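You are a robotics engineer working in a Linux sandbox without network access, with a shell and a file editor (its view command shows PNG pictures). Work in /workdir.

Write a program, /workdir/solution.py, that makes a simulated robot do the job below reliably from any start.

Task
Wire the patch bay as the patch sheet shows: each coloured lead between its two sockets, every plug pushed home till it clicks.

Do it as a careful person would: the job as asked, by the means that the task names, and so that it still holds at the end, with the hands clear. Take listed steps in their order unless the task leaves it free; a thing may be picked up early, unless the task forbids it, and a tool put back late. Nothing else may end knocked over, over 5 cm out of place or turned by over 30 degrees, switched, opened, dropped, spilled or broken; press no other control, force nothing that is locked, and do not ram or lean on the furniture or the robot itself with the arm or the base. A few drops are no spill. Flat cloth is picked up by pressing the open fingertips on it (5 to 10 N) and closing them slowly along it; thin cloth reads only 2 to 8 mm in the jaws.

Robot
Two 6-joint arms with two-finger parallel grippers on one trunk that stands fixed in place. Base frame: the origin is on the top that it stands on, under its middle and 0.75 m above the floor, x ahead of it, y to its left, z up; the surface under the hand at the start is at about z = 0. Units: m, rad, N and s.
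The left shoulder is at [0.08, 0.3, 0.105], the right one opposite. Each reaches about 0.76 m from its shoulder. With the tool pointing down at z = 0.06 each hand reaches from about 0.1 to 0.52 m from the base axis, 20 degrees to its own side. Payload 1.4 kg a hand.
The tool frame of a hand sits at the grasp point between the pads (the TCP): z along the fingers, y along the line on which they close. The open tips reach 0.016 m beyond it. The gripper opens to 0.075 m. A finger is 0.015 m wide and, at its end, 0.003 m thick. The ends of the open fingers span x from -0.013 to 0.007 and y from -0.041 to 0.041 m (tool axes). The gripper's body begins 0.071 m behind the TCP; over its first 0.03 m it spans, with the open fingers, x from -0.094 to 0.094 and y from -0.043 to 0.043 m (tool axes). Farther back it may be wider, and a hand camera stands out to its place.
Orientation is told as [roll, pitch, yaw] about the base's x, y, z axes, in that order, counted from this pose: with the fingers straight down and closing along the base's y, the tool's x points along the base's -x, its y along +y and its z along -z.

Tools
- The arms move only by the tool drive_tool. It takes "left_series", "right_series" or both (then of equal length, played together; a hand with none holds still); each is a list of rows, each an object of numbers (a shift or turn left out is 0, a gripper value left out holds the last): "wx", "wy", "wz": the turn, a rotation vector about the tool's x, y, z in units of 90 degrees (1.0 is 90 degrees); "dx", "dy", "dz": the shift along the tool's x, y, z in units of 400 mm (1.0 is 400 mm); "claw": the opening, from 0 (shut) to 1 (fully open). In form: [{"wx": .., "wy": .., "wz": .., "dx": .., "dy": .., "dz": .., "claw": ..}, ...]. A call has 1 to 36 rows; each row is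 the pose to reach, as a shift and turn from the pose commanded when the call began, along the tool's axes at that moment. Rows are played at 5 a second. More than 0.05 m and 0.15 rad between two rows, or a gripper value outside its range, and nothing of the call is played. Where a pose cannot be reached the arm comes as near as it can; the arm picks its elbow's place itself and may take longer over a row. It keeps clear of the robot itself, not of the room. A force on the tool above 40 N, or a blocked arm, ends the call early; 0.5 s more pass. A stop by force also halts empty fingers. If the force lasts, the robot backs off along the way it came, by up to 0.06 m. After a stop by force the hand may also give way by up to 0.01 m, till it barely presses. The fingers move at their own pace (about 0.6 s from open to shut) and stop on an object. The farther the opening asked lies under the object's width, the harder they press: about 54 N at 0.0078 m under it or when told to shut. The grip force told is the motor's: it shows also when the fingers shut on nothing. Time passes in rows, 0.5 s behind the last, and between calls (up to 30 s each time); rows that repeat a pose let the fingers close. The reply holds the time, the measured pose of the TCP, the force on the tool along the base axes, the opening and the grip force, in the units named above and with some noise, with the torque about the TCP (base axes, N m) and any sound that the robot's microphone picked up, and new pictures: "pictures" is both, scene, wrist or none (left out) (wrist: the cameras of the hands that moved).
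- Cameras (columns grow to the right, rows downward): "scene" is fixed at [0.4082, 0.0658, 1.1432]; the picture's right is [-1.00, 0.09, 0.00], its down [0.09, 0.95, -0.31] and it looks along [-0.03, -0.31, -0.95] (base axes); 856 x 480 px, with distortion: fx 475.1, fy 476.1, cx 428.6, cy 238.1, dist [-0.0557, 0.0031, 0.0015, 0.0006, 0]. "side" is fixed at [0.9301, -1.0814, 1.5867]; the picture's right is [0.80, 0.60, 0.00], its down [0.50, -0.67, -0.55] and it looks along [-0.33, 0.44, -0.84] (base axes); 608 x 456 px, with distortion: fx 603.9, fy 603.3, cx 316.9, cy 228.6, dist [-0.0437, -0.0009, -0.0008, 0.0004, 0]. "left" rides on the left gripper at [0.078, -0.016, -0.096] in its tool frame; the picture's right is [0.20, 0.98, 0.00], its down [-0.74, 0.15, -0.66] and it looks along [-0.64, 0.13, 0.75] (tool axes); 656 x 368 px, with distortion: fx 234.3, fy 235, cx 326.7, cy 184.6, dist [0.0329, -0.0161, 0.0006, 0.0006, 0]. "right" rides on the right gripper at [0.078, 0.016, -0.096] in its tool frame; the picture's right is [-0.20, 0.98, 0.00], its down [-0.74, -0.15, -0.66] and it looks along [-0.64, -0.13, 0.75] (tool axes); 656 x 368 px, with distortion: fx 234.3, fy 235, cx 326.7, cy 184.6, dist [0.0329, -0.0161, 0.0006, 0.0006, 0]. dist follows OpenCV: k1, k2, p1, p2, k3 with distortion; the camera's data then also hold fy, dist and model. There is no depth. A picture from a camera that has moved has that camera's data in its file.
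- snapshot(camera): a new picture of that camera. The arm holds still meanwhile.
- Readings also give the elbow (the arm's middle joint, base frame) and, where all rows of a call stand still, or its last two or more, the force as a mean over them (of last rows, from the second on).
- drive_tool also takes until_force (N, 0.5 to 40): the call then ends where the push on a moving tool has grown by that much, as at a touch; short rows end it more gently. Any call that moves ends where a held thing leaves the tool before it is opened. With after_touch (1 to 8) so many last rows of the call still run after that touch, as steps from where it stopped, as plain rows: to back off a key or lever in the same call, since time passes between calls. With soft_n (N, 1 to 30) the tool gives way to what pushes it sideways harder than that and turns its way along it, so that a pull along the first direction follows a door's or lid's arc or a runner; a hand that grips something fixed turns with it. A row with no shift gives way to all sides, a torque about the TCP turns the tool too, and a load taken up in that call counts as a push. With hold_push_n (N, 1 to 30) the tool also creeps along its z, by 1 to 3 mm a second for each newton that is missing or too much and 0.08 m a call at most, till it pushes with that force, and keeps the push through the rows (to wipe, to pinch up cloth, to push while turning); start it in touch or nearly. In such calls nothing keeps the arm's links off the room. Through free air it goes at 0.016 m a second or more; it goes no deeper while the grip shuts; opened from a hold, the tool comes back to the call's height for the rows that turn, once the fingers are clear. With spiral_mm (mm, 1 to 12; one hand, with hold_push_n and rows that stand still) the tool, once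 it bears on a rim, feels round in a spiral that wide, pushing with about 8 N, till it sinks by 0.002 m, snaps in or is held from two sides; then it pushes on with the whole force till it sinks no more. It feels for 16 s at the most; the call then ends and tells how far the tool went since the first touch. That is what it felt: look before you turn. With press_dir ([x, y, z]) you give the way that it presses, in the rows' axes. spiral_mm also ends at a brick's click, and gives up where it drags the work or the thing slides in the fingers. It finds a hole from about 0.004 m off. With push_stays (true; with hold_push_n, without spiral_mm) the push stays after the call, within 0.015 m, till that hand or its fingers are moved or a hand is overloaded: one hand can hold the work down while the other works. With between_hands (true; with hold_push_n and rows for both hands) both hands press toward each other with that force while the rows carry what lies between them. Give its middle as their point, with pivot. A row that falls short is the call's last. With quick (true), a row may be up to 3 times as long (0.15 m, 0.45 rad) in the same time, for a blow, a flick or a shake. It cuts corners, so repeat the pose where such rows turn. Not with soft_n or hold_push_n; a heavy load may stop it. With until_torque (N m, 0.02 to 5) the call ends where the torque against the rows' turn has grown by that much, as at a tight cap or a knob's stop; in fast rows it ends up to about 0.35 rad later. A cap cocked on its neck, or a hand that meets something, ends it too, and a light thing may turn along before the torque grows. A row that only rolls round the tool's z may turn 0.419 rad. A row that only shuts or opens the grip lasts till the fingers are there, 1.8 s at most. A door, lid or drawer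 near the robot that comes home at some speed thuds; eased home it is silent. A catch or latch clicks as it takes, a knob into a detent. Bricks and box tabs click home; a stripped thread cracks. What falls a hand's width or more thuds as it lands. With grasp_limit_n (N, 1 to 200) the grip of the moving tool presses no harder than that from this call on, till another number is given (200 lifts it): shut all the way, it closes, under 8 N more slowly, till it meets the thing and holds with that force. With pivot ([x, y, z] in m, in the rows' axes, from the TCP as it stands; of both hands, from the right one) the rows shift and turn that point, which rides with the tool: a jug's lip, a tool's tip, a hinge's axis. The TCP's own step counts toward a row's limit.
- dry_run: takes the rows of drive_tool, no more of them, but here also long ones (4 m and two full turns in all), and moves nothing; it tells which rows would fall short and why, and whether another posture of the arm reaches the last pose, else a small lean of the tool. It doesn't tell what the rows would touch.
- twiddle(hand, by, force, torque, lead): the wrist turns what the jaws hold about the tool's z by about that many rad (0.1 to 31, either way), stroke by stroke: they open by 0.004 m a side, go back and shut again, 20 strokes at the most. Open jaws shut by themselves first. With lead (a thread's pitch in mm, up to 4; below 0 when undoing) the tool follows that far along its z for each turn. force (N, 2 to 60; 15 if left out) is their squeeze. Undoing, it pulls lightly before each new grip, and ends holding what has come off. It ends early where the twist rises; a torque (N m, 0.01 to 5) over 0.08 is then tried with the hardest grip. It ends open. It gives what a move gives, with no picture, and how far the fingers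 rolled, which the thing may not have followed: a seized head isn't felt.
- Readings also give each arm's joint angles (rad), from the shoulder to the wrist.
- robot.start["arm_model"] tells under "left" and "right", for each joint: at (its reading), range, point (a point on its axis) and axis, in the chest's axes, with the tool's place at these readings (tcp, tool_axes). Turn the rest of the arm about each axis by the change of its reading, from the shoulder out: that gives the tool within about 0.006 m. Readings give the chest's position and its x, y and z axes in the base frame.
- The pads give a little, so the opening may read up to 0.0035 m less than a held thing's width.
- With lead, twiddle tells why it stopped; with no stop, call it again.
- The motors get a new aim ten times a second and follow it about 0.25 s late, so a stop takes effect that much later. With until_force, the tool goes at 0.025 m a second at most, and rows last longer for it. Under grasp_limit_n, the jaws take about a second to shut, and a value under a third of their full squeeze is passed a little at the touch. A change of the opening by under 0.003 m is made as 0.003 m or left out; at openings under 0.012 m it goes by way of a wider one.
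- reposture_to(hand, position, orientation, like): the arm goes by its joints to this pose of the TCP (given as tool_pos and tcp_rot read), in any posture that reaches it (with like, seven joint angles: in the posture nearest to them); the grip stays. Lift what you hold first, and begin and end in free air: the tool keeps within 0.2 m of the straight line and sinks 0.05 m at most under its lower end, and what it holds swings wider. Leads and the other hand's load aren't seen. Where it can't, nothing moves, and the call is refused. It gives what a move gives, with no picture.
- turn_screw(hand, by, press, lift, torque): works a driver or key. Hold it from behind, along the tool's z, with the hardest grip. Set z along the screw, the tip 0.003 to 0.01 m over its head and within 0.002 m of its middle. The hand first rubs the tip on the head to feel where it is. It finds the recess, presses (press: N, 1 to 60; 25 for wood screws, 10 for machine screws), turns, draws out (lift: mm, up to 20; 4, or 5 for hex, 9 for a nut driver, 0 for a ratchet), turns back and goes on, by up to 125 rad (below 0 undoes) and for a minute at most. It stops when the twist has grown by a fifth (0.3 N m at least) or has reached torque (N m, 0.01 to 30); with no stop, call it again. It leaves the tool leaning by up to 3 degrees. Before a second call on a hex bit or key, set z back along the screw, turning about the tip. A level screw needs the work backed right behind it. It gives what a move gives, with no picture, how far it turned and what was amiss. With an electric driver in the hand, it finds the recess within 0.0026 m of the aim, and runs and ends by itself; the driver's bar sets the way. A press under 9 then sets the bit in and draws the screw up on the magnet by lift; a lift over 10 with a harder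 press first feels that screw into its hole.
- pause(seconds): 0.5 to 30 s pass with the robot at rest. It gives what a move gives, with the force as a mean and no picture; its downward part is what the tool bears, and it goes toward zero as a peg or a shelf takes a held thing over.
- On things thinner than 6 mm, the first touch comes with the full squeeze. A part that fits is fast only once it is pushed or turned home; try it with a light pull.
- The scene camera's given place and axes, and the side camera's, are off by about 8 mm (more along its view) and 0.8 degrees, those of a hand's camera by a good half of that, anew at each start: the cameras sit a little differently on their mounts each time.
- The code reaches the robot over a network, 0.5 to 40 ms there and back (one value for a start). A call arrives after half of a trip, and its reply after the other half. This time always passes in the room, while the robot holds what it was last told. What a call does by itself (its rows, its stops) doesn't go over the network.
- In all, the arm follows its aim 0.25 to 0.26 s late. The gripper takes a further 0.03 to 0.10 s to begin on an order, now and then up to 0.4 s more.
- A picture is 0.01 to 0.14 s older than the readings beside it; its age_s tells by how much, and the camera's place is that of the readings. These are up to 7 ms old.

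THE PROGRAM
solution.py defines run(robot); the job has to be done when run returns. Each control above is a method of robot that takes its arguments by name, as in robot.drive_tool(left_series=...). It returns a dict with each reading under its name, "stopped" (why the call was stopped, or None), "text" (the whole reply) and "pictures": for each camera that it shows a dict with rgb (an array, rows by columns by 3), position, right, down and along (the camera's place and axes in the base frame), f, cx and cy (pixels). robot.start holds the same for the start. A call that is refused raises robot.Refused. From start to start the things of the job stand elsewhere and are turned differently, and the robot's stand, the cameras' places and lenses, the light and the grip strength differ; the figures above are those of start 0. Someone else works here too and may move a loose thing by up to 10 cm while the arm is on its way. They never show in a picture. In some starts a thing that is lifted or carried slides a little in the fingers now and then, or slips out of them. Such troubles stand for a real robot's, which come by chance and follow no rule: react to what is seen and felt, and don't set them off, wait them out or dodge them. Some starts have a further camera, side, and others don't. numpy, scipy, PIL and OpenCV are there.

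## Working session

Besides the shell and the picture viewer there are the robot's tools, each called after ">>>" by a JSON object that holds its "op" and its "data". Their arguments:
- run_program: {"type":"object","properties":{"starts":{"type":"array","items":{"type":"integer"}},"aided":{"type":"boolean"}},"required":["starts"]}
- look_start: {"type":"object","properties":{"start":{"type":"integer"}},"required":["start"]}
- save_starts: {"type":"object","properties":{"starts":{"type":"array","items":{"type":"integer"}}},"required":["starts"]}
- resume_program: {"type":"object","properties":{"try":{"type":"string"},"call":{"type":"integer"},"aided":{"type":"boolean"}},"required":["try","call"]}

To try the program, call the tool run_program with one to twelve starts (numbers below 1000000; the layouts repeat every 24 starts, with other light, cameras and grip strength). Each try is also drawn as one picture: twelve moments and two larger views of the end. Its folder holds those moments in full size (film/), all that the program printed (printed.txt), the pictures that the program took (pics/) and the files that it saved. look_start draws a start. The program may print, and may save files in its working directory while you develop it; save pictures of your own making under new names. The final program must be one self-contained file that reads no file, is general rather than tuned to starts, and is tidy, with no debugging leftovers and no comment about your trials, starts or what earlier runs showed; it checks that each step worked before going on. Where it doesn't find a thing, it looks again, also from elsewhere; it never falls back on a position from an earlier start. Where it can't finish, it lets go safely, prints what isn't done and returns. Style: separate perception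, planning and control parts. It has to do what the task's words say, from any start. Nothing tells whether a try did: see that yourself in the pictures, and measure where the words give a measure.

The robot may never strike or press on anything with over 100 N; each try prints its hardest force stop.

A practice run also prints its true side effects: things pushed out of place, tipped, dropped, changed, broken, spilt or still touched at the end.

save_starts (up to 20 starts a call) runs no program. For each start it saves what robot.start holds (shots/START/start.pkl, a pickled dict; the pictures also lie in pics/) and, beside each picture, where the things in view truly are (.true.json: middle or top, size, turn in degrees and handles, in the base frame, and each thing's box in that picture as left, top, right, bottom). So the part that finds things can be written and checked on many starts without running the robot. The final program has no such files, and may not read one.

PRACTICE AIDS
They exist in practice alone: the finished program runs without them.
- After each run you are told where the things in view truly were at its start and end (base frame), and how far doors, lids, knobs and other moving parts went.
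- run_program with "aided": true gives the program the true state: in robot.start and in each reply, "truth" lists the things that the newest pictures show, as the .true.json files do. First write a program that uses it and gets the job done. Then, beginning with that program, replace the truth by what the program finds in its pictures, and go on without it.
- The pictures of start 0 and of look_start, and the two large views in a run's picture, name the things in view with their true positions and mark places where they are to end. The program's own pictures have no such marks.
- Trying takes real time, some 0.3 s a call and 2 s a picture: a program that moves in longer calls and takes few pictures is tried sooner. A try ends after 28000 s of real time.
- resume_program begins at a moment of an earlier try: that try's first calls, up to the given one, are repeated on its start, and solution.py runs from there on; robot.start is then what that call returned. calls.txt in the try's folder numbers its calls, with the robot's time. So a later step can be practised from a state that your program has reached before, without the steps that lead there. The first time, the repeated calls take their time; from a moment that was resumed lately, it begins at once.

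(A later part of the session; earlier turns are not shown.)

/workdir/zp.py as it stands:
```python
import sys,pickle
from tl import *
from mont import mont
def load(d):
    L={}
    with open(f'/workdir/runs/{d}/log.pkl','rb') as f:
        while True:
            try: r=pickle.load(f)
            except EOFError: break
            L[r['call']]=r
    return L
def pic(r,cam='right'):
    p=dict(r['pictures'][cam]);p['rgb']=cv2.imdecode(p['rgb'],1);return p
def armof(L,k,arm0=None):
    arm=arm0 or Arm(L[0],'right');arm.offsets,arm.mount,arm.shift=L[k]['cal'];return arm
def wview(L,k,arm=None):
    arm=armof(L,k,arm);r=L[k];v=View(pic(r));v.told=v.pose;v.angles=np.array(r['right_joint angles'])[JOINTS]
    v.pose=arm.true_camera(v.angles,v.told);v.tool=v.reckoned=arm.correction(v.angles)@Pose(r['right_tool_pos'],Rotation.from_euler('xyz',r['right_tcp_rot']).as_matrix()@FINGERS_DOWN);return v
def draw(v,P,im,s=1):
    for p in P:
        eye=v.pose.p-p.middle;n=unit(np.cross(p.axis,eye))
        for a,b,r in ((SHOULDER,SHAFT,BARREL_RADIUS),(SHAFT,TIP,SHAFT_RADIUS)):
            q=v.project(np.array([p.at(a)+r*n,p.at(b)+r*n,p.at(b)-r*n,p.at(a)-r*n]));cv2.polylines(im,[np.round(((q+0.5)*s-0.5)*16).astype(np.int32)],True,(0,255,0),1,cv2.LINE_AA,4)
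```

```bash
cd /workdir && cat src/80_picker.py src/85_fitter.py src/90_job.py
```

```text
# =============================================================================
# Control: taking a lead off the table
# =============================================================================

SLACK, NARROW, AJAR, WIDE = 0.24, 0.33, 0.38, 0.42
CARRY_HEIGHT = 0.335
LIKED = 1


def holds_barrel(hand):
    return 0.011 < hand.width < 0.0148


def hoisting(hand, room, held):
    """Poses that lift the held plug till its partner hangs clear above the other leads."""
    poses = [hand.aim]
    for height in (0.14, 0.24, CARRY_HEIGHT):
        place = poses[-1].to_world(held.tip) * [1, 1, 0] + height * UP
        poses.append(carry_pose(hand.arm, room, held.tip, place, stance_of(poses[-1])[0], upright_tilt(held)))
    return poses[1:]


class Picker:
    """Takes one plug of a lead and lifts it upright, with the other one hanging beside it."""

    def __init__(self, hand, room, scout):
        self.hand, self.room, self.scout = hand, room, scout
        self.planner = TablePlanner(hand.arm, room)
        self.way_up = []

    def take(self, colour, tried):
        """Lift a lead by a plug. Gives that plug in the tool's frame, and the side on which its partner hangs.

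        tried counts the holds, by the partner's side and the place, that have led nowhere so far.
        """
        hand, hints = self.hand, []
        for _ in range(9):
            plugs, clutter = self.scout.find_lead(self.room, self.planner, colour, hints)
            sides = sides_of(plugs)
            holds = [(plug, place, 30 * (side != LIKED) + 120 * (place != GRIP_PLACE) - 100 * place + 100 * tried[side, place])
                     for plug, side in zip(plugs, sides) for place in (GRIP_PLACE,) + CABLE_PLACES]
            grasp = self.planner.grasp(holds, plugs, clutter)
            if grasp is None:
                raise Trouble(f"the {colour} lead lies out of reach")
            side = sides[plugs.index(grasp.plug)]
            tried[side, grasp.place] += 1
            held = self.pinch(colour, grasp, clutter)
            if held is not None and (grasp.place != GRIP_PLACE or held.axis[0] < 0):
                self.drag(held, side, clutter, 0.08)
            elif held is not None and (held := self.stand_up(colour, held, side, clutter)):
                way = hoisting(hand, self.room, held)
                self.way_up += way
                view = hand.look(*way, step=0.035, calm=True)
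                if holds_barrel(hand):
                    return held, hanging_side(view, colour, held) or side
            hints = [hand.pose.to_world(PAD) * [1, 1, 0]]
            self.let_go()
        raise Trouble(f"the {colour} lead could not be picked up")

    def pinch(self, colour, grasp, clutter):
        """Close the fingers on a lying lead, after a close look. Gives its plug in the tool's frame, or None."""
        hand, planner = self.hand, self.planner
        for _ in range(3):
            before = grasp
            if norm(hand.aim.to_world(PAD) - grasp.spot) > 0.05:
                travel(hand, self.room, planner.steepest(grasp.spot + 0.06 * UP, grasp.heading, grasp.tilt), claw=AJAR)
            view = hand.look(planner.steepest(grasp.spot + 0.022 * UP, grasp.heading, grasp.tilt), step=0.02, claw=AJAR)
            plugs = self.close_look(view, colour, grasp.plug, clutter)
            grasp = plugs and planner.grasp([(plugs[0], grasp.place, 0)], plugs, clutter, grasp.heading)
            if not grasp:
                return None
            if norm(grasp.spot - before.spot) < 0.015 and abs(wrapped(grasp.heading - before.heading)) < 15:
                break
        self.settle(on_table(grasp.spot, grasp.heading, grasp.tilt), 0.012)
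        hand.move(claw=0, rest=2)
        caught = holds_barrel(hand) if grasp.place == GRIP_PLACE else 0.002 < hand.width < 0.0075
        return self.in_jaws(grasp.plug) if caught else None

    def settle(self, goal, height):
        """Bring the fingertips down on the table at the goal, from that height."""
        hand = self.hand
        aim = goal.shifted(np.clip(hand.aim.p - hand.pose.p, -0.003, 0.003) * [1, 1, 0])
        hand.move(aim.shifted(height * UP), aim.shifted(-0.002 * UP), step=0.008, rest=1)
        error = np.clip(goal.to_world(PAD) - hand.pose.to_world(PAD), -0.012, 0.012) * [1, 1, 0]
        if norm(error) > 0.005:
            hand.move(hand.aim.shifted(error + 0.006 * UP), hand.aim.shifted(error), rest=1)

    def in_jaws(self, plug):
        """A lying plug in the tool's frame, as it sits once the jaws have shut on it."""
        held = plug.moved(on_table(self.hand.pose.to_world(PAD), *stance_of(self.hand.pose)).inverse())
        return Plug(held.middle * [1, 0, 1], held.axis * [1, 0, 1])

    def close_look(self, view, colour, expected, clutter):
        """The plug that lies about as expected, then its partner if that shows close by."""
        place = expected.at(GRIP_PLACE)
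        plugs = [plug for plug in lying_plugs(view, colour, place[:2], (0.03, 0.03), 0.0) if plug.score > 0.6]
        plugs.sort(key=lambda plug: 25 * norm(plug.at(GRIP_PLACE) - place) + norm(plug.axis - expected.axis) - plug.score)
        if not plugs or norm(plugs[0].at(GRIP_PLACE) - place) > 0.035 or plugs[0].axis @ expected.axis < 0.6:
            return []
        plugs = plugs[:1] + [plug for plug in plugs[1:2] if plug.score > 0.7]
        self.room.blank_out(view)
        blank_out_hand(view, self.hand.width)
        clutter.update(view, plugs, 0.25)
        return plugs

    def stand_up(self, colour, held, side, clutter):
        """Drag the plug in the jaws to where it is clear and can be held steeply, and stand it up. Gives it as it sits, or None."""
        hand = self.hand
        for attempt in range(4):
            plug = held.moved(hand.pose)
            crossed = attempt < 2 and clutter.gaps(lead_marks(plug.at(GRIP_PLACE), -plug.axis, side))[6:].min() < 0.002
            raising = 48 < upright_tilt(held) < 60.5 and not crossed and self.planner.raising(hand.pose, held, side)
            if raising:
                self.way_up = [hand.pose.shifted(0.002 * UP), hand.pose.shifted(0.008 * UP), *raising]
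                view = hand.look(*self.way_up[1:], step=0.02, angle_step=0.1)
                if not holds_barrel(hand):
                    return None
                held = held_plug([view], colour, held, 0.004)
                if abs((PAD - held.middle) @ held.axis - GRIP_PLACE) < 0.012 and 42 < upright_tilt(held) < 62:
                    return held
                hand.move(*self.way_up[::-1], step=0.02, angle_step=0.1)
            elif not self.drag(held, side, clutter, 0.08 if crossed else 0.02):
                return None
            if not (held := self.swivel(colour, held, clutter)):
                return None
        return None

    def drag(self, held, side, clutter, least):
        """Drag the held lead toward a stage. Tells whether it came along."""
        hand = self.hand
        path = self.planner.drag(hand.pose, held.moved(hand.pose), side, clutter, least)
        if path:
            hand.move(*(pose.shifted(0.009 * UP) for pose in [hand.pose] + path), path[-1].shifted(0.002 * UP),
                      step=0.015, angle_step=0.08)
        return bool(path) and hand.width > 0.002

    def swivel(self, colour, held, clutter):
        """Slacken the grip on the lying plug, tilt the hand back round it, and grip again. Gives the plug as it sits, or None."""
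        hand, (heading, _) = self.hand, stance_of(self.hand.pose)
        plug = held.moved(hand.pose)
        plug = Plug.through(plug.at(GRIP_PLACE) * [1, 1, 0] + BARREL_RADIUS * UP, GRIP_PLACE, plug.axis * [1, 1, 0])
        _, tilt = stance_of(self.planner.steepest(plug.at(GRIP_PLACE), heading, STEEP))
        hand.move(claw=SLACK, rest=1)
        view = hand.look(on_table(plug.at(GRIP_PLACE), heading, tilt).shifted(0.003 * UP), step=0.015, angle_step=0.12)
        for seen in self.close_look(view, colour, plug, clutter):
            if abs(view.tool.to_own(seen.at(GRIP_PLACE))[1]) < 0.006:
                plug = seen
        self.settle(on_table(plug.at(GRIP_PLACE), heading, tilt), 0.002)
        hand.move(claw=0, rest=2)
        return self.in_jaws(plug) if holds_barrel(hand) else None

    def let_go(self):
        """Open the fingers, and rise from the table."""
        hand = self.hand
        hand.move(claw=AJAR, rest=1)
        heading, tilt = stance_of(hand.aim)
        place = hand.aim.to_world(PAD)
        if place[2] < 0.05:
            hand.move(*(self.planner.steepest(place * [1, 1, 0] + height * UP, heading, tilt) for height in (0.03, 0.07)), step=0.025)

    def lay_down(self):
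        """Put the hanging lead back where it was lifted from."""
        self.hand.move(*self.way_up[:-4:-1], step=0.03, calm=True)
        self.hand.move(*self.way_up[-4::-1], step=0.02, angle_step=0.1)
        self.let_go()


# =============================================================================
# Control: plugs and sockets
# =============================================================================

# Where a lead's free plug is from the held one: hanging (ahead, left), and standing upright (left).
HANGING_APART, STANDING_APART = np.array([0.004, 0.043]), 0.057
PRESS_TILT = 15.0


class Fitter:
    """Sets held plugs into sockets, takes upright ones, and presses them home."""

    # Where to aim next after a miss: (ahead, left) of the hole as it is seen.
    PROBING = np.array([(0, 0), (2, 0), (-2, 0), (0, 1.8), (0, -1.8), (4, 0), (-4, 0), (2.5, 2.5), (-2.5, -2.5)]) / 1000

    def __init__(self, hand, room):
        self.hand, self.room = hand, room
        self.filled = {}
        self.home = set()

    def look(self, *goals, **options):
        """A picture whose pose is corrected by the empty sockets in it."""
        view = self.hand.look(*goals, **options)
        view.sockets, _ = fix_view(view, self.room.bay, self.empty())
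        return view

    def empty(self):
        return [number for number in range(len(SOCKETS)) if number not in self.filled]

    def check_held(self, colour):
        if not holds_barrel(self.hand):
            raise Slipped(f"the {colour} plug slipped from the fingers")

    def upright(self, held, place, heading):
        return tool_at(held.tip, place, heading, upright_tilt(held))

    def land(self, colour, held, number, heading, side, tries):
        """Lower the lead till its free plug rests on the bay to that side, and the held one is just over the socket.

        Where the free plug leans, it is set down anew. Gives the held plug as it sits now, and the free plug or None.
        """
        hand, bay, hole = self.hand, self.room.bay, self.room.holes[number]
        axes = ahead(heading + np.array([0, 90 * side]))
        spot = hole + STANDING_APART * axes[1]
        aim, hanging = spot, held.tip + HANGING_APART @ axes @ attitude(heading, upright_tilt(held))
        way = [carry_pose(hand.arm, self.room, hanging, spot * [1, 1, 0] + height * UP, heading, upright_tilt(held))
               for height in (CARRY_HEIGHT, 0.24, 0.16)]
        hand.move(way.pop(0), step=0.03, calm=True)
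        for attempt in range(tries):
            self.check_held(colour)
            hand.move(*way, self.upright(held, aim - HANGING_APART @ axes + 0.035 * UP, heading), step=0.02, angle_step=0.08, calm=True)
            view = self.look(self.upright(held, hole + 0.02 * UP, heading), self.upright(held, hole + 0.012 * UP, heading), step=0.012)
            self.check_held(colour)
            held, free = held_plug([view], colour, held, 0.004), self.find_standing(view, colour, spot, 0.035, hole)
            if free is None or free.lean < 14 + 4 * attempt or attempt == tries - 1:
                return held, free if free and can_be_taken(free, hole, heading) else None
            shift = 0.7 * (free.at(BOOT_END) - free.tip) * [1, 1, 0]
            tip = bay.to_own(free.tip + shift)[:2]
            aim = aim + shift - bay.R @ np.append(tip - np.clip(tip, 0.014 - BAY_HALF, BAY_HALF - 0.014), 0)
            way = []
            hand.move(self.upright(held, aim - HANGING_APART @ axes + 0.1 * UP, heading), step=0.02, calm=True)

    def find_standing(self, view, colour, spot, reach, shun):
        """The plug that rests on the bay or in a socket round the spot, other than that over shun."""
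        plugs = []
        for reach, most_lean, enough in ((reach, 27, 1.0), (0.06, 65, 0.8)):
            plugs += [plug for plug in standing_plugs(view, colour, spot, reach, self.room.holes[self.empty()], most_lean)
                      if norm((plug.middle - shun)[:2]) > 0.018]
            if plugs and distinct(plugs)[0].score > enough:
                return distinct(plugs)[0]
        return None

    def seat(self, colour, held, number, heading):
        """Set the held plug into the socket, as far as its first catch, and let go. Gives it as it sits."""
        hand, hole = self.hand, self.room.holes[number]
        for ahead_by, left_by in self.PROBING:
            target = hole + ahead_by * ahead(heading) + left_by * ahead(heading + 90)
            held, height = self.align(colour, held, target, heading)
            top = hand.aim
            depth = self.push_in(held, height, heading)
            self.check_held(colour)
            if depth > 0.006:
                self.filled[number] = colour
                hand.move(hand.pose, step=0.02)
                return seated_plug([self.look(claw=NARROW)], colour, hole)
            hand.move(top.shifted(0.005 * UP), step=0.01)
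        raise Trouble(f"the {colour} plug would not go into its socket")

    def push_in(self, held, height, heading):
        """Lower the held plug with a growing push, rocking it where it binds. Gives how deep it went."""
        hand = self.hand
        top, start, sunk = hand.aim, hand.pose.to_world(held.tip)[2], 0.003
        mouth = held.at(TIP - 0.005)
        for force, rocks in ((1.5, 0), (2.0, 0), (4.0, 0), (6.0, 0), (6.0, 4), (7.0, 7)):
            goal = top.shifted(-(sunk + 0.005) * UP)
            leans = np.radians(rocks) * np.array([[1, 0], [-1, 0], [0, 0.5], [0, -0.5], [0, 0]] if rocks else [[0, 0]])
            goals = [Pose.placing(mouth, goal.to_world(mouth), turn(lean @ [ahead(heading + 90), ahead(heading)]) @ goal.R) for lean in leans]
            hand.move(*(hand.arm.braced(goal, held.tip, -force * UP) for goal in goals), step=0.007, angle_step=0.05, rest=1)
            sunk = start - hand.pose.to_world(held.tip)[2]
            depth = sunk - height - 0.0005 * force
            if depth > 0.0155 or force > 1.5 and depth < 0.003:
                break
        return depth

    def align(self, colour, held, target, heading):
        """Bring the held plug's tip just over the target. Gives the plug, and how high its tip is."""
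        hand, views = self.hand, []
        goal = self.upright(held, target + 0.008 * UP, heading)
        for attempt in range(7):
            views.append(self.look(goal, step=0.008))
            self.check_held(colour)
            held = held_plug(views[-3:], colour, held, 0.003 if attempt else 0.004)
            plug = held.moved(views[-1].tool)
            error = target + 0.004 * UP - plug.tip
            if norm(error[:2]) < 0.0008 + 0.0002 * attempt and abs(error[2]) < 0.005 and plug.lean < 2.5 + attempt:
                break
            righting = np.cross(plug.axis, -UP) * (plug.lean > 1.5)
            goal = Pose.placing(held.tip, hand.aim.to_world(held.tip) + error, turn(righting) @ hand.aim.R)
        return held, plug.tip[2] - target[2]

    def take_upright(self, colour, plug, heading, find):
        """Take a plug that stands about as given; find(view) tells how it does. Gives it in the tool's frame, or None."""
        hand = self.hand
        for _ in range(3):
            view = self.look(self.behind(grasp_pose(plug, heading), 0.032), step=0.02, claw=WIDE)
            before, plug = plug, find(view)
            if plug is None:
                return None
            if norm(plug.at(-0.017) - before.at(-0.017)) < 0.012:
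                break
        goal = grasp_pose(plug, heading).shifted(hand.pose.p - view.tool.p)
        hand.move(goal, step=0.012, rest=1)
        if norm(goal.p - hand.pose.p) > 0.004:
            hand.move(hand.aim.shifted(goal.p - hand.pose.p), step=0.01, rest=1)
        guess = plug.moved(hand.pose.shifted(view.tool.p - view.reckoned.p).inverse())
        hand.move(claw=0, rest=2)
        if holds_barrel(hand):
            return Plug(guess.middle * [1, 0, 1], guess.axis * [1, 0, 1])
        hand.move(claw=WIDE, rest=1)
        self.back_off()
        return None

    def behind(self, pose, distance):
        """The pose drawn back and a little up, with the camera raised where it would come too near the robot."""
        heading, _ = stance_of(pose)
        place = pose.to_world(PAD) - distance * ahead(heading) + 0.008 * UP
        poses = Pose.placing(PAD, place, turn(np.radians(np.arange(0, 45, 3))[:, None] * ahead(heading + 90)) @ pose.R)
        gaps = np.minimum(self.room.clearance(poses), 0.004)
        return poses[int(gaps.argmax())]

    def back_off(self):
        self.hand.move(self.behind(self.hand.aim, 0.028), step=0.02)

    def withdraw(self, number):
        """Get clear of the plug in a socket, and rise behind it.

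        The front corner of a finger may have passed through a loop of cable, so it is first lowered and drawn back.
        """
        hand = self.hand
        heading, tilt = stance_of(hand.aim)
        stations = ((np.interp(tilt, [15, 50], [-0.03, 0.004]), 0.178, min(tilt, 26)), (0.03, 0.178, 26), (0.03, 0.27, 33))
        hand.move(*(stance_near(hand.arm, self.room, CORNER, self.room.holes[number] * [1, 1, 0] - back * ahead(heading) + height * UP, heading, slant)
                    for back, height, slant in stations), step=0.025)

    def draw_out(self, colour, held):
        """Lift the held plug till its tip is clear of the bay's top."""
        hand, start = self.hand, self.hand.pose
        goal = start.shifted((BAY_HEIGHT + 0.014 - start.to_world(held.tip)[2]) * UP)
        for force in (0.0, 6.0, 12.0):
            hand.move(hand.arm.braced(goal, held.tip, force * UP), step=0.012)
            self.check_held(colour)
            if hand.pose.to_world(held.tip)[2] > BAY_HEIGHT + 0.003:
                return
        raise Trouble(f"the {colour} plug would not come out")

    def press(self, colour, number, plug, heading):
        """Push the plug in a socket home, coming from above and going back there. Tells whether it clicked."""
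        hand, hole = self.hand, self.room.holes[number]
        hand.move(tool_at(FINGERTIP, hole * [1, 1, 0] + 0.14 * UP, heading, PRESS_TILT), step=0.025, claw=AJAR)
        for _ in range(2):
            if number not in self.home and self.take_boot(colour, hole, plug, heading):
                self.bear_down(number)
        self.withdraw(number)
        return number in self.home

    def bear_down(self, number):
        """Push on the shoulder of the plug whose boot is in the fingers, harder and harder till it clicks."""
        hand = self.hand
        top, hand.heard = hand.pose, ""
        for force in (6, 14, 19, 24):
            sunk = top.p[2] - hand.pose.p[2]
            hand.move(hand.arm.braced(top.shifted(-(sunk + 0.004) * UP), FINGERTIP, -force * UP), step=0.012, rest=1)
            if "snap" in hand.heard:
                self.home.add(number)
                break
        hand.move(hand.pose, step=0.02)
        hand.move(claw=NARROW, rest=1, grasp_limit_n=200)

    def take_boot(self, colour, hole, plug, heading):
        """Close the fingertips lightly on the boot of a plug in a socket, and stand it straight."""
        hand = self.hand
        view = self.look(tool_at(FINGERTIP, plug.at(BOOT), heading, PRESS_TILT), step=0.015, claw=NARROW)
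        for _ in range(3):
            seen = seated_plug([view], colour, hole)
            plug = seen if seen.score > 0.6 else plug
            for _ in range(2):
                error = plug.at(BOOT) - view.tool.to_world(FINGERTIP)
                if norm(error) > 0.0016 and norm(hand.aim.p - hand.pose.p) < 0.018:
                    view = self.look(hand.aim.shifted(error))
            hand.move(claw=0, rest=2, grasp_limit_n=6)
            if 0.0055 < hand.width < 0.0108:
                if plug.lean > 2.5:
                    hand.move(hand.aim.shifted((hole - plug.at(BOOT)) * [1, 1, 0]), rest=1)
                return True
            plug = Plug(plug.middle + (0.005 if hand.width > 0.008 else -0.005) * UP, plug.axis)
            view = self.look(claw=NARROW, grasp_limit_n=200)
        return False

    def leave(self):
        """Rise till the fingertips are above the loops."""
        heading, _ = stance_of(self.hand.aim)
        place = self.hand.aim.to_world(PAD) * [1, 1, 0] - 0.01 * ahead(heading) + 0.23 * UP
        self.hand.move(stance_near(self.hand.arm, self.room, PAD, place, heading, 30.0), step=0.03)


# =============================================================================
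# The job
# =============================================================================

class Job:
    """Surveys the scene, plans the wiring and carries it out step by step."""

    def __init__(self, robot):
        self.robot = robot
        self.hand = Hand(robot, "right")
        self.scout = Scout(robot, self.hand)

    def survey(self):
        hand, scout = self.hand, self.scout
        idle = Hand(self.robot, "left")
        idle.move(Pose(idle.pose.p + [-0.05, 0.11, 0.09], attitude(0, 10)))
        hand.move(Pose([max(hand.pose.p[0], 0.31), hand.pose.p[1], 0.14], attitude(0, 5)))
        bay = scout.calibrate(scout.find_bay())
        stand, self.wiring = scout.read_sheet(bay)
        self.room = Room(bay, stand, hand.arm.points[0])
        self.picker = Picker(hand, self.room, scout)
        self.fitter = Fitter(hand, self.room)

    def work(self):
        while step := next_step(self.wiring, self.fitter.filled, self.fitter.home):
            verb, colour, sockets = step
            {"bring": self.bring, "shift": self.shift, "press": self.press}[verb](colour, *sockets)

    def heading_at(self, place):
        return best_heading(self.room, place, [n for n in self.fitter.filled if norm((self.room.holes[n] - place)[:2]) > 0.01])

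    def bring(self, colour, near, far):
        """Take a lead from the table and set both its plugs into sockets."""
        tried = Counter()
        for _ in range(3):
            held, side = self.picker.take(colour, tried)
            if self.set_in(colour, held, side, near, far):
                return
            self.picker.lay_down()
        raise Trouble(f"the {colour} lead would not stand on the bay")

    def set_in(self, colour, held, side, near, far):
        """Seat the held plug, with its partner standing by; then take and seat that. After a failure the lead hangs again."""
        hand, fitter = self.hand, self.fitter
        anchor, beside = (near, near + ROW + 1)[::side]
        hole = self.room.holes[anchor]
        heading = self.heading_at(hole)
        for tries in (3, 1):
            held, free = fitter.land(colour, held, anchor, heading, side, tries)
            if free is not None:
                plug = fitter.seat(colour, held, anchor, heading)
                fitter.back_off()
                held = fitter.take_upright(colour, free, heading, lambda view: fitter.find_standing(view, colour, free.tip, 0.02, hole))
                if held is not None:
                    fitter.draw_out(colour, held)
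                    goal = far if side == 1 and upright_tilt(held) < 56 else beside
                    self.finish(colour, held, goal, [self.room.holes[goal] + 0.015 * UP])
                    return True
                held = self.unplug(colour, anchor, plug, heading)
            hand.move(*hoisting(hand, self.room, held), step=0.035, calm=True)
        return False

    def unplug(self, colour, number, plug, heading):
        fitter, hole = self.fitter, self.room.holes[number]
        for _ in range(2):
            held = fitter.take_upright(colour, plug, heading, lambda view: seated_plug([view], colour, hole))
            if held is not None:
                fitter.draw_out(colour, held)
                del fitter.filled[number]
                return held
        raise Trouble(f"the {colour} plug could not be taken out of its socket")

    def finish(self, colour, held, number, way):
        """Carry the held plug along the way to a socket, and press it home if it is to stay there."""
        fitter, heading = self.fitter, self.heading_at(way[-1])
        self.hand.move(*(fitter.upright(held, place, self.heading_at(place)) for place in way), step=0.015, angle_step=0.1)
        plug = fitter.seat(colour, held, number, heading)
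        fitter.withdraw(number)
        if number in self.wiring[colour]:
            fitter.press(colour, number, plug, heading)
        fitter.leave()

    def come_behind(self, number):
        hole = self.room.holes[number]
        heading = self.heading_at(hole)
        place = hole * [1, 1, 0] - 0.036 * ahead(heading) + 0.22 * UP
        travel(self.hand, self.room, stance_near(self.hand.arm, self.room, PAD, place, heading, 40.0), claw=WIDE)
        return heading

    def shift(self, colour, start, goal):
        """Move a plug from one near socket to another."""
        held = self.unplug(colour, start, Plug.through(self.room.holes[start] - 0.017 * UP, TIP, -UP), self.come_behind(start))
        self.finish(colour, held, goal, way_between(self.room, start, goal, self.fitter.filled))

    def press(self, colour, number):
        """Push home a plug that sits in its socket."""
        fitter, hole = self.fitter, self.room.holes[number]
        pressed = fitter.press(colour, number, Plug.through(hole - 0.017 * UP, TIP, -UP), self.come_behind(number))
        fitter.leave()
        if not pressed:
            raise Trouble(f"a {colour} plug would not go home")
```

>>> {"op": "run_program", "data": {"starts": [5,14], "aided": true}}

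```text
start 5: the program ran to its end; ended at 489 s after 305 calls; force stops 0; side effects: none; picture: runs/037_start5/film.png
truly, at the start (base frame, m): purple patch lead middle [0.329, -0.576, 0.004]; purple jack plug middle [0.242, -0.63, 0.007], turned 108.0 degrees; purple jack plug middle [0.227, -0.585, 0.007], turned 108.0 degrees; yellow patch lead middle [0.282, -0.45, 0.005]; yellow jack plug middle [0.191, -0.489, 0.007], turned 105.0 degrees; yellow jack plug middle [0.179, -0.443, 0.007], turned 105.0 degrees; white patch lead middle [0.268, -0.108, 0.004]; white jack plug middle [0.166, -0.084, 0.007], turned 57.0 degrees; white jack plug middle [0.193, -0.044, 0.007], turned 57.0 degrees; blue patch lead middle [0.346, 0.04, 0.004]; blue jack plug middle [0.245, 0.027, 0.007], turned 84.0 degrees; blue jack plug middle [0.25, 0.075, 0.007], turned 84.0 degrees; orange patch lead middle [0.45, 0.084, 0.003]; orange jack plug middle [0.35, 0.098, 0.007], turned 69.0 degrees; orange jack plug middle [0.367, 0.143, 0.007], turned 69.0 degrees; burnt valve middle [0.2, 0.48, 0.044], turned 90.0 degrees
truly, at the end (base frame, m): purple patch lead middle [0.302, -0.204, 0.157]; purple jack plug middle [0.271, -0.226, 0.065], turned 49.0 degrees; purple jack plug middle [0.309, -0.183, 0.054], turned 53.0 degrees; yellow patch lead middle [0.29, -0.369, 0.157]; yellow jack plug middle [0.271, -0.355, 0.066], turned 44.0 degrees; yellow jack plug middle [0.309, -0.354, 0.054], turned 9.0 degrees; white patch lead middle [0.314, -0.246, 0.151]; white jack plug middle [0.271, -0.269, 0.065], turned 41.0 degrees; white jack plug middle [0.309, -0.226, 0.054], turned 30.0 degrees; blue patch lead middle [0.302, -0.402, 0.157]; blue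 jack plug middle [0.271, -0.398, 0.066], turned 44.0 degrees; blue jack plug middle [0.309, -0.398, 0.054], turned 32.0 degrees; orange patch lead middle [0.301, -0.29, 0.157]; orange jack plug middle [0.271, -0.312, 0.066], turned 40.0 degrees; orange jack plug middle [0.309, -0.269, 0.054], turned 36.0 degrees; burnt valve middle [0.2, 0.48, 0.044], turned 90.0 degrees
b bl 104s ; b ye 188s ; b or 288s ; b wh 406s ; b pu 488s ; home [6, 7, 9, 10, 11]
cpu 31

start 14: the program ran to its end; ended at 512 s after 325 calls; force stops 0; side effects: none; picture: runs/037_start14/film.png
truly, at the start (base frame, m): purple patch lead middle [0.381, -0.605, 0.004]; purple jack plug middle [0.281, -0.621, 0.007], turned 86.0 degrees; purple jack plug middle [0.284, -0.573, 0.007], turned 86.0 degrees; yellow patch lead middle [0.344, -0.487, 0.004]; yellow jack plug middle [0.247, -0.517, 0.007], turned 94.0 degrees; yellow jack plug middle [0.244, -0.469, 0.007], turned 94.0 degrees; white patch lead middle [0.252, -0.039, 0.004]; white jack plug middle [0.177, -0.108, 0.007], turned 118.0 degrees; white jack plug middle [0.153, -0.066, 0.007], turned 120.0 degrees; blue patch lead middle [0.473, 0.001, 0.0]; blue jack plug middle [0.372, 0.015, 0.007], turned 68.0 degrees; blue jack plug middle [0.39, 0.06, 0.007], turned 69.0 degrees; orange patch lead middle [0.365, 0.013, 0.004]; orange jack plug middle [0.269, -0.026, 0.007], turned 99.0 degrees; orange jack plug middle [0.264, 0.026, 0.007], turned 97.0 degrees; patch sheet middle [0.027, -0.557, 0.107], turned 118.0 degrees
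truly, at the end (base frame, m): purple patch lead middle [0.301, -0.203, 0.158]; purple jack plug middle [0.271, -0.226, 0.066], turned 42.0 degrees; purple jack plug middle [0.309, -0.182, 0.054], turned 43.0 degrees; yellow patch lead middle [0.301, -0.358, 0.157]; yellow jack plug middle [0.27, -0.355, 0.066], turned 38.0 degrees; yellow jack plug middle [0.309, -0.354, 0.054], turned 16.0 degrees; white patch lead middle [0.302, -0.248, 0.157]; white jack plug middle [0.271, -0.269, 0.066], turned 42.0 degrees; white jack plug middle [0.309, -0.226, 0.054], turned 35.0 degrees; blue patch lead middle [0.303, -0.405, 0.156]; blue jack plug middle [0.271, -0.398, 0.066], turned 37.0 degrees; blue jack plug middle [0.309, -0.397, 0.054], turned 10.0 degrees; orange patch lead middle [0.301, -0.291, 0.157]; orange jack plug middle [0.271, -0.312, 0.065], turned 43.0 degrees; orange jack plug middle [0.309, -0.269, 0.054], turned 35.0 degrees; thumb nut middle [0.248, 0.604, 0.134], turned 90.0 degrees
b bl 144s ; b ye 241s ; b or 337s ; b wh 424s ; b pu 512s ; home [6, 7, 9, 10, 11]
cpu 34
```

```bash
cd /workdir && cat sub.py && cat t31.py | head -30 && cat tr.py && cat pv.py && grep -n "heard\|clock" runs/037_start5/calls.txt | head -3; head -3 runs/037_start5/calls.txt
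```

```text
def sub(f,old,new):
    f='/workdir/src/'+f if f[0].isdigit() else f
    s=open(f).read();assert s.count(old)==1,(f,s.count(old),old[:60]);open(f,'w').write(s.replace(old,new))
def between(f,a,b,new):
    """replace from the start of a up to (not including) b; b=None: to the end"""
    f='/workdir/src/'+f if f[0].isdigit() else f
    s=open(f).read();assert s.count(a)==1,(f,s.count(a),a);i=s.index(a);j=len(s) if b is None else s.index(b,i+1);open(f,'w').write(s[:i]+new+s[j:])
from zp import *
import glob,core
class U(pickle.Unpickler):
    def persistent_load(s,k): return None if k in('robot','reply') else getattr(core,k[1:])
def jobof(run,i=0): return U(open(sorted(glob.glob(f'/workdir/runs/{run}/ck_*'))[i],'rb')).load()[0]
if __name__=='__main__':
  for run in ('030_start0',):
    job=jobof(run);F=job.fitter;room=job.room;arm=job.hand.arm
    for n,taken in ((0,[1,2]),(1,[2]),(2,[1,3]),(3,[4]),(4,[3]),(5,[4]),(6,[0]),(7,[0,1]),(9,[2]),(10,[3]),(11,[4])):
        h=best_heading(room,room.holes[n],taken);t=55 if n<6 else 45;p=tool_at(PAD,room.holes[n]+0.032*UP,h,t);o=room.holes[n]*[1,1,0]
        place=o-0.036*ahead(h);z=p.to_world(CORNER)[2]
        P=[stance_near(arm,room,CORNER,place+zz*UP,h,s) for zz,s in ((z+0.004,t),(z+0.03,min(t,50)),(0.275,42))]+[stance_near(arm,room,PAD,o-0.01*ahead(h)+0.23*UP,h,30.0),stance_near(arm,room,PAD,o-0.036*ahead(h)+0.22*UP,h,40.0)]
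        print(n,h,*['%.0f/%.0f c%.0f t%.0f|'%(*stance_of(q),(q.to_world(CORNER)-o)@ahead(h)*1e3,(q.to_world(FINGERTIP)-o)@ahead(h)*1e3) for q in P],arm.reaches(tool_at(FINGERTIP,o+0.14*UP,h,15.),0.03),'%.0f'%(room.clearance(tool_at(FINGERTIP,o+0.09*UP,h,15.))*1e3))
import sys,re
t=open('/workdir/runs/'+sys.argv[1]+'/trace.txt').read().split('\n');a,b=int(sys.argv[2]),int(sys.argv[3]);keep=sys.argv[4] if len(sys.argv)>4 else '.'
n=0
for l in t:
    m=re.match(r'(\d+) ',l)
    if m: n=int(m[1])
    if a<=n<=b and not l.startswith('##') and 'snapshot' not in l and re.search(keep,l):
        l=re.sub(r'right hand out of reach.*?can: row \d+ ','',l);l=re.sub(r' +',' ',l).replace('[ ','[').replace('(1 is at the shoulder)','');l=re.sub(r' t=\d+','',l)
        print(l[:210])
# pv.py run:call,call,... [run:call,...]  -> v/a.png, wrist pictures turned upright and brightened
from zp import *
ims=[];lab=[];crop='full' not in sys.argv
for a in sys.argv[1:]:
    if ':' not in a: continue
    d,ks=a.split(':');L=load(d)
    for k in map(int,ks.split(',')):
        r=L[k];cam='right' if 'right' in r['pictures'] else list(r['pictures'])[0]
        im=pic(r,cam)['rgb'][...,::-1]
        if cam=='right':
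            im=im[::-1,::-1]
            if crop: im=im[40:,150:550]
        ims.append((255*(im/255.)**0.6).astype(np.uint8));lab.append(f'{d[9:]}:{k}')
cv2.imwrite('v/a.png',mont(ims,min(len(ims),4 if crop else 2),1,lab))
1 1.7 s drive_tool
2 2.4 s drive_tool
3 2.4 s snapshot
```

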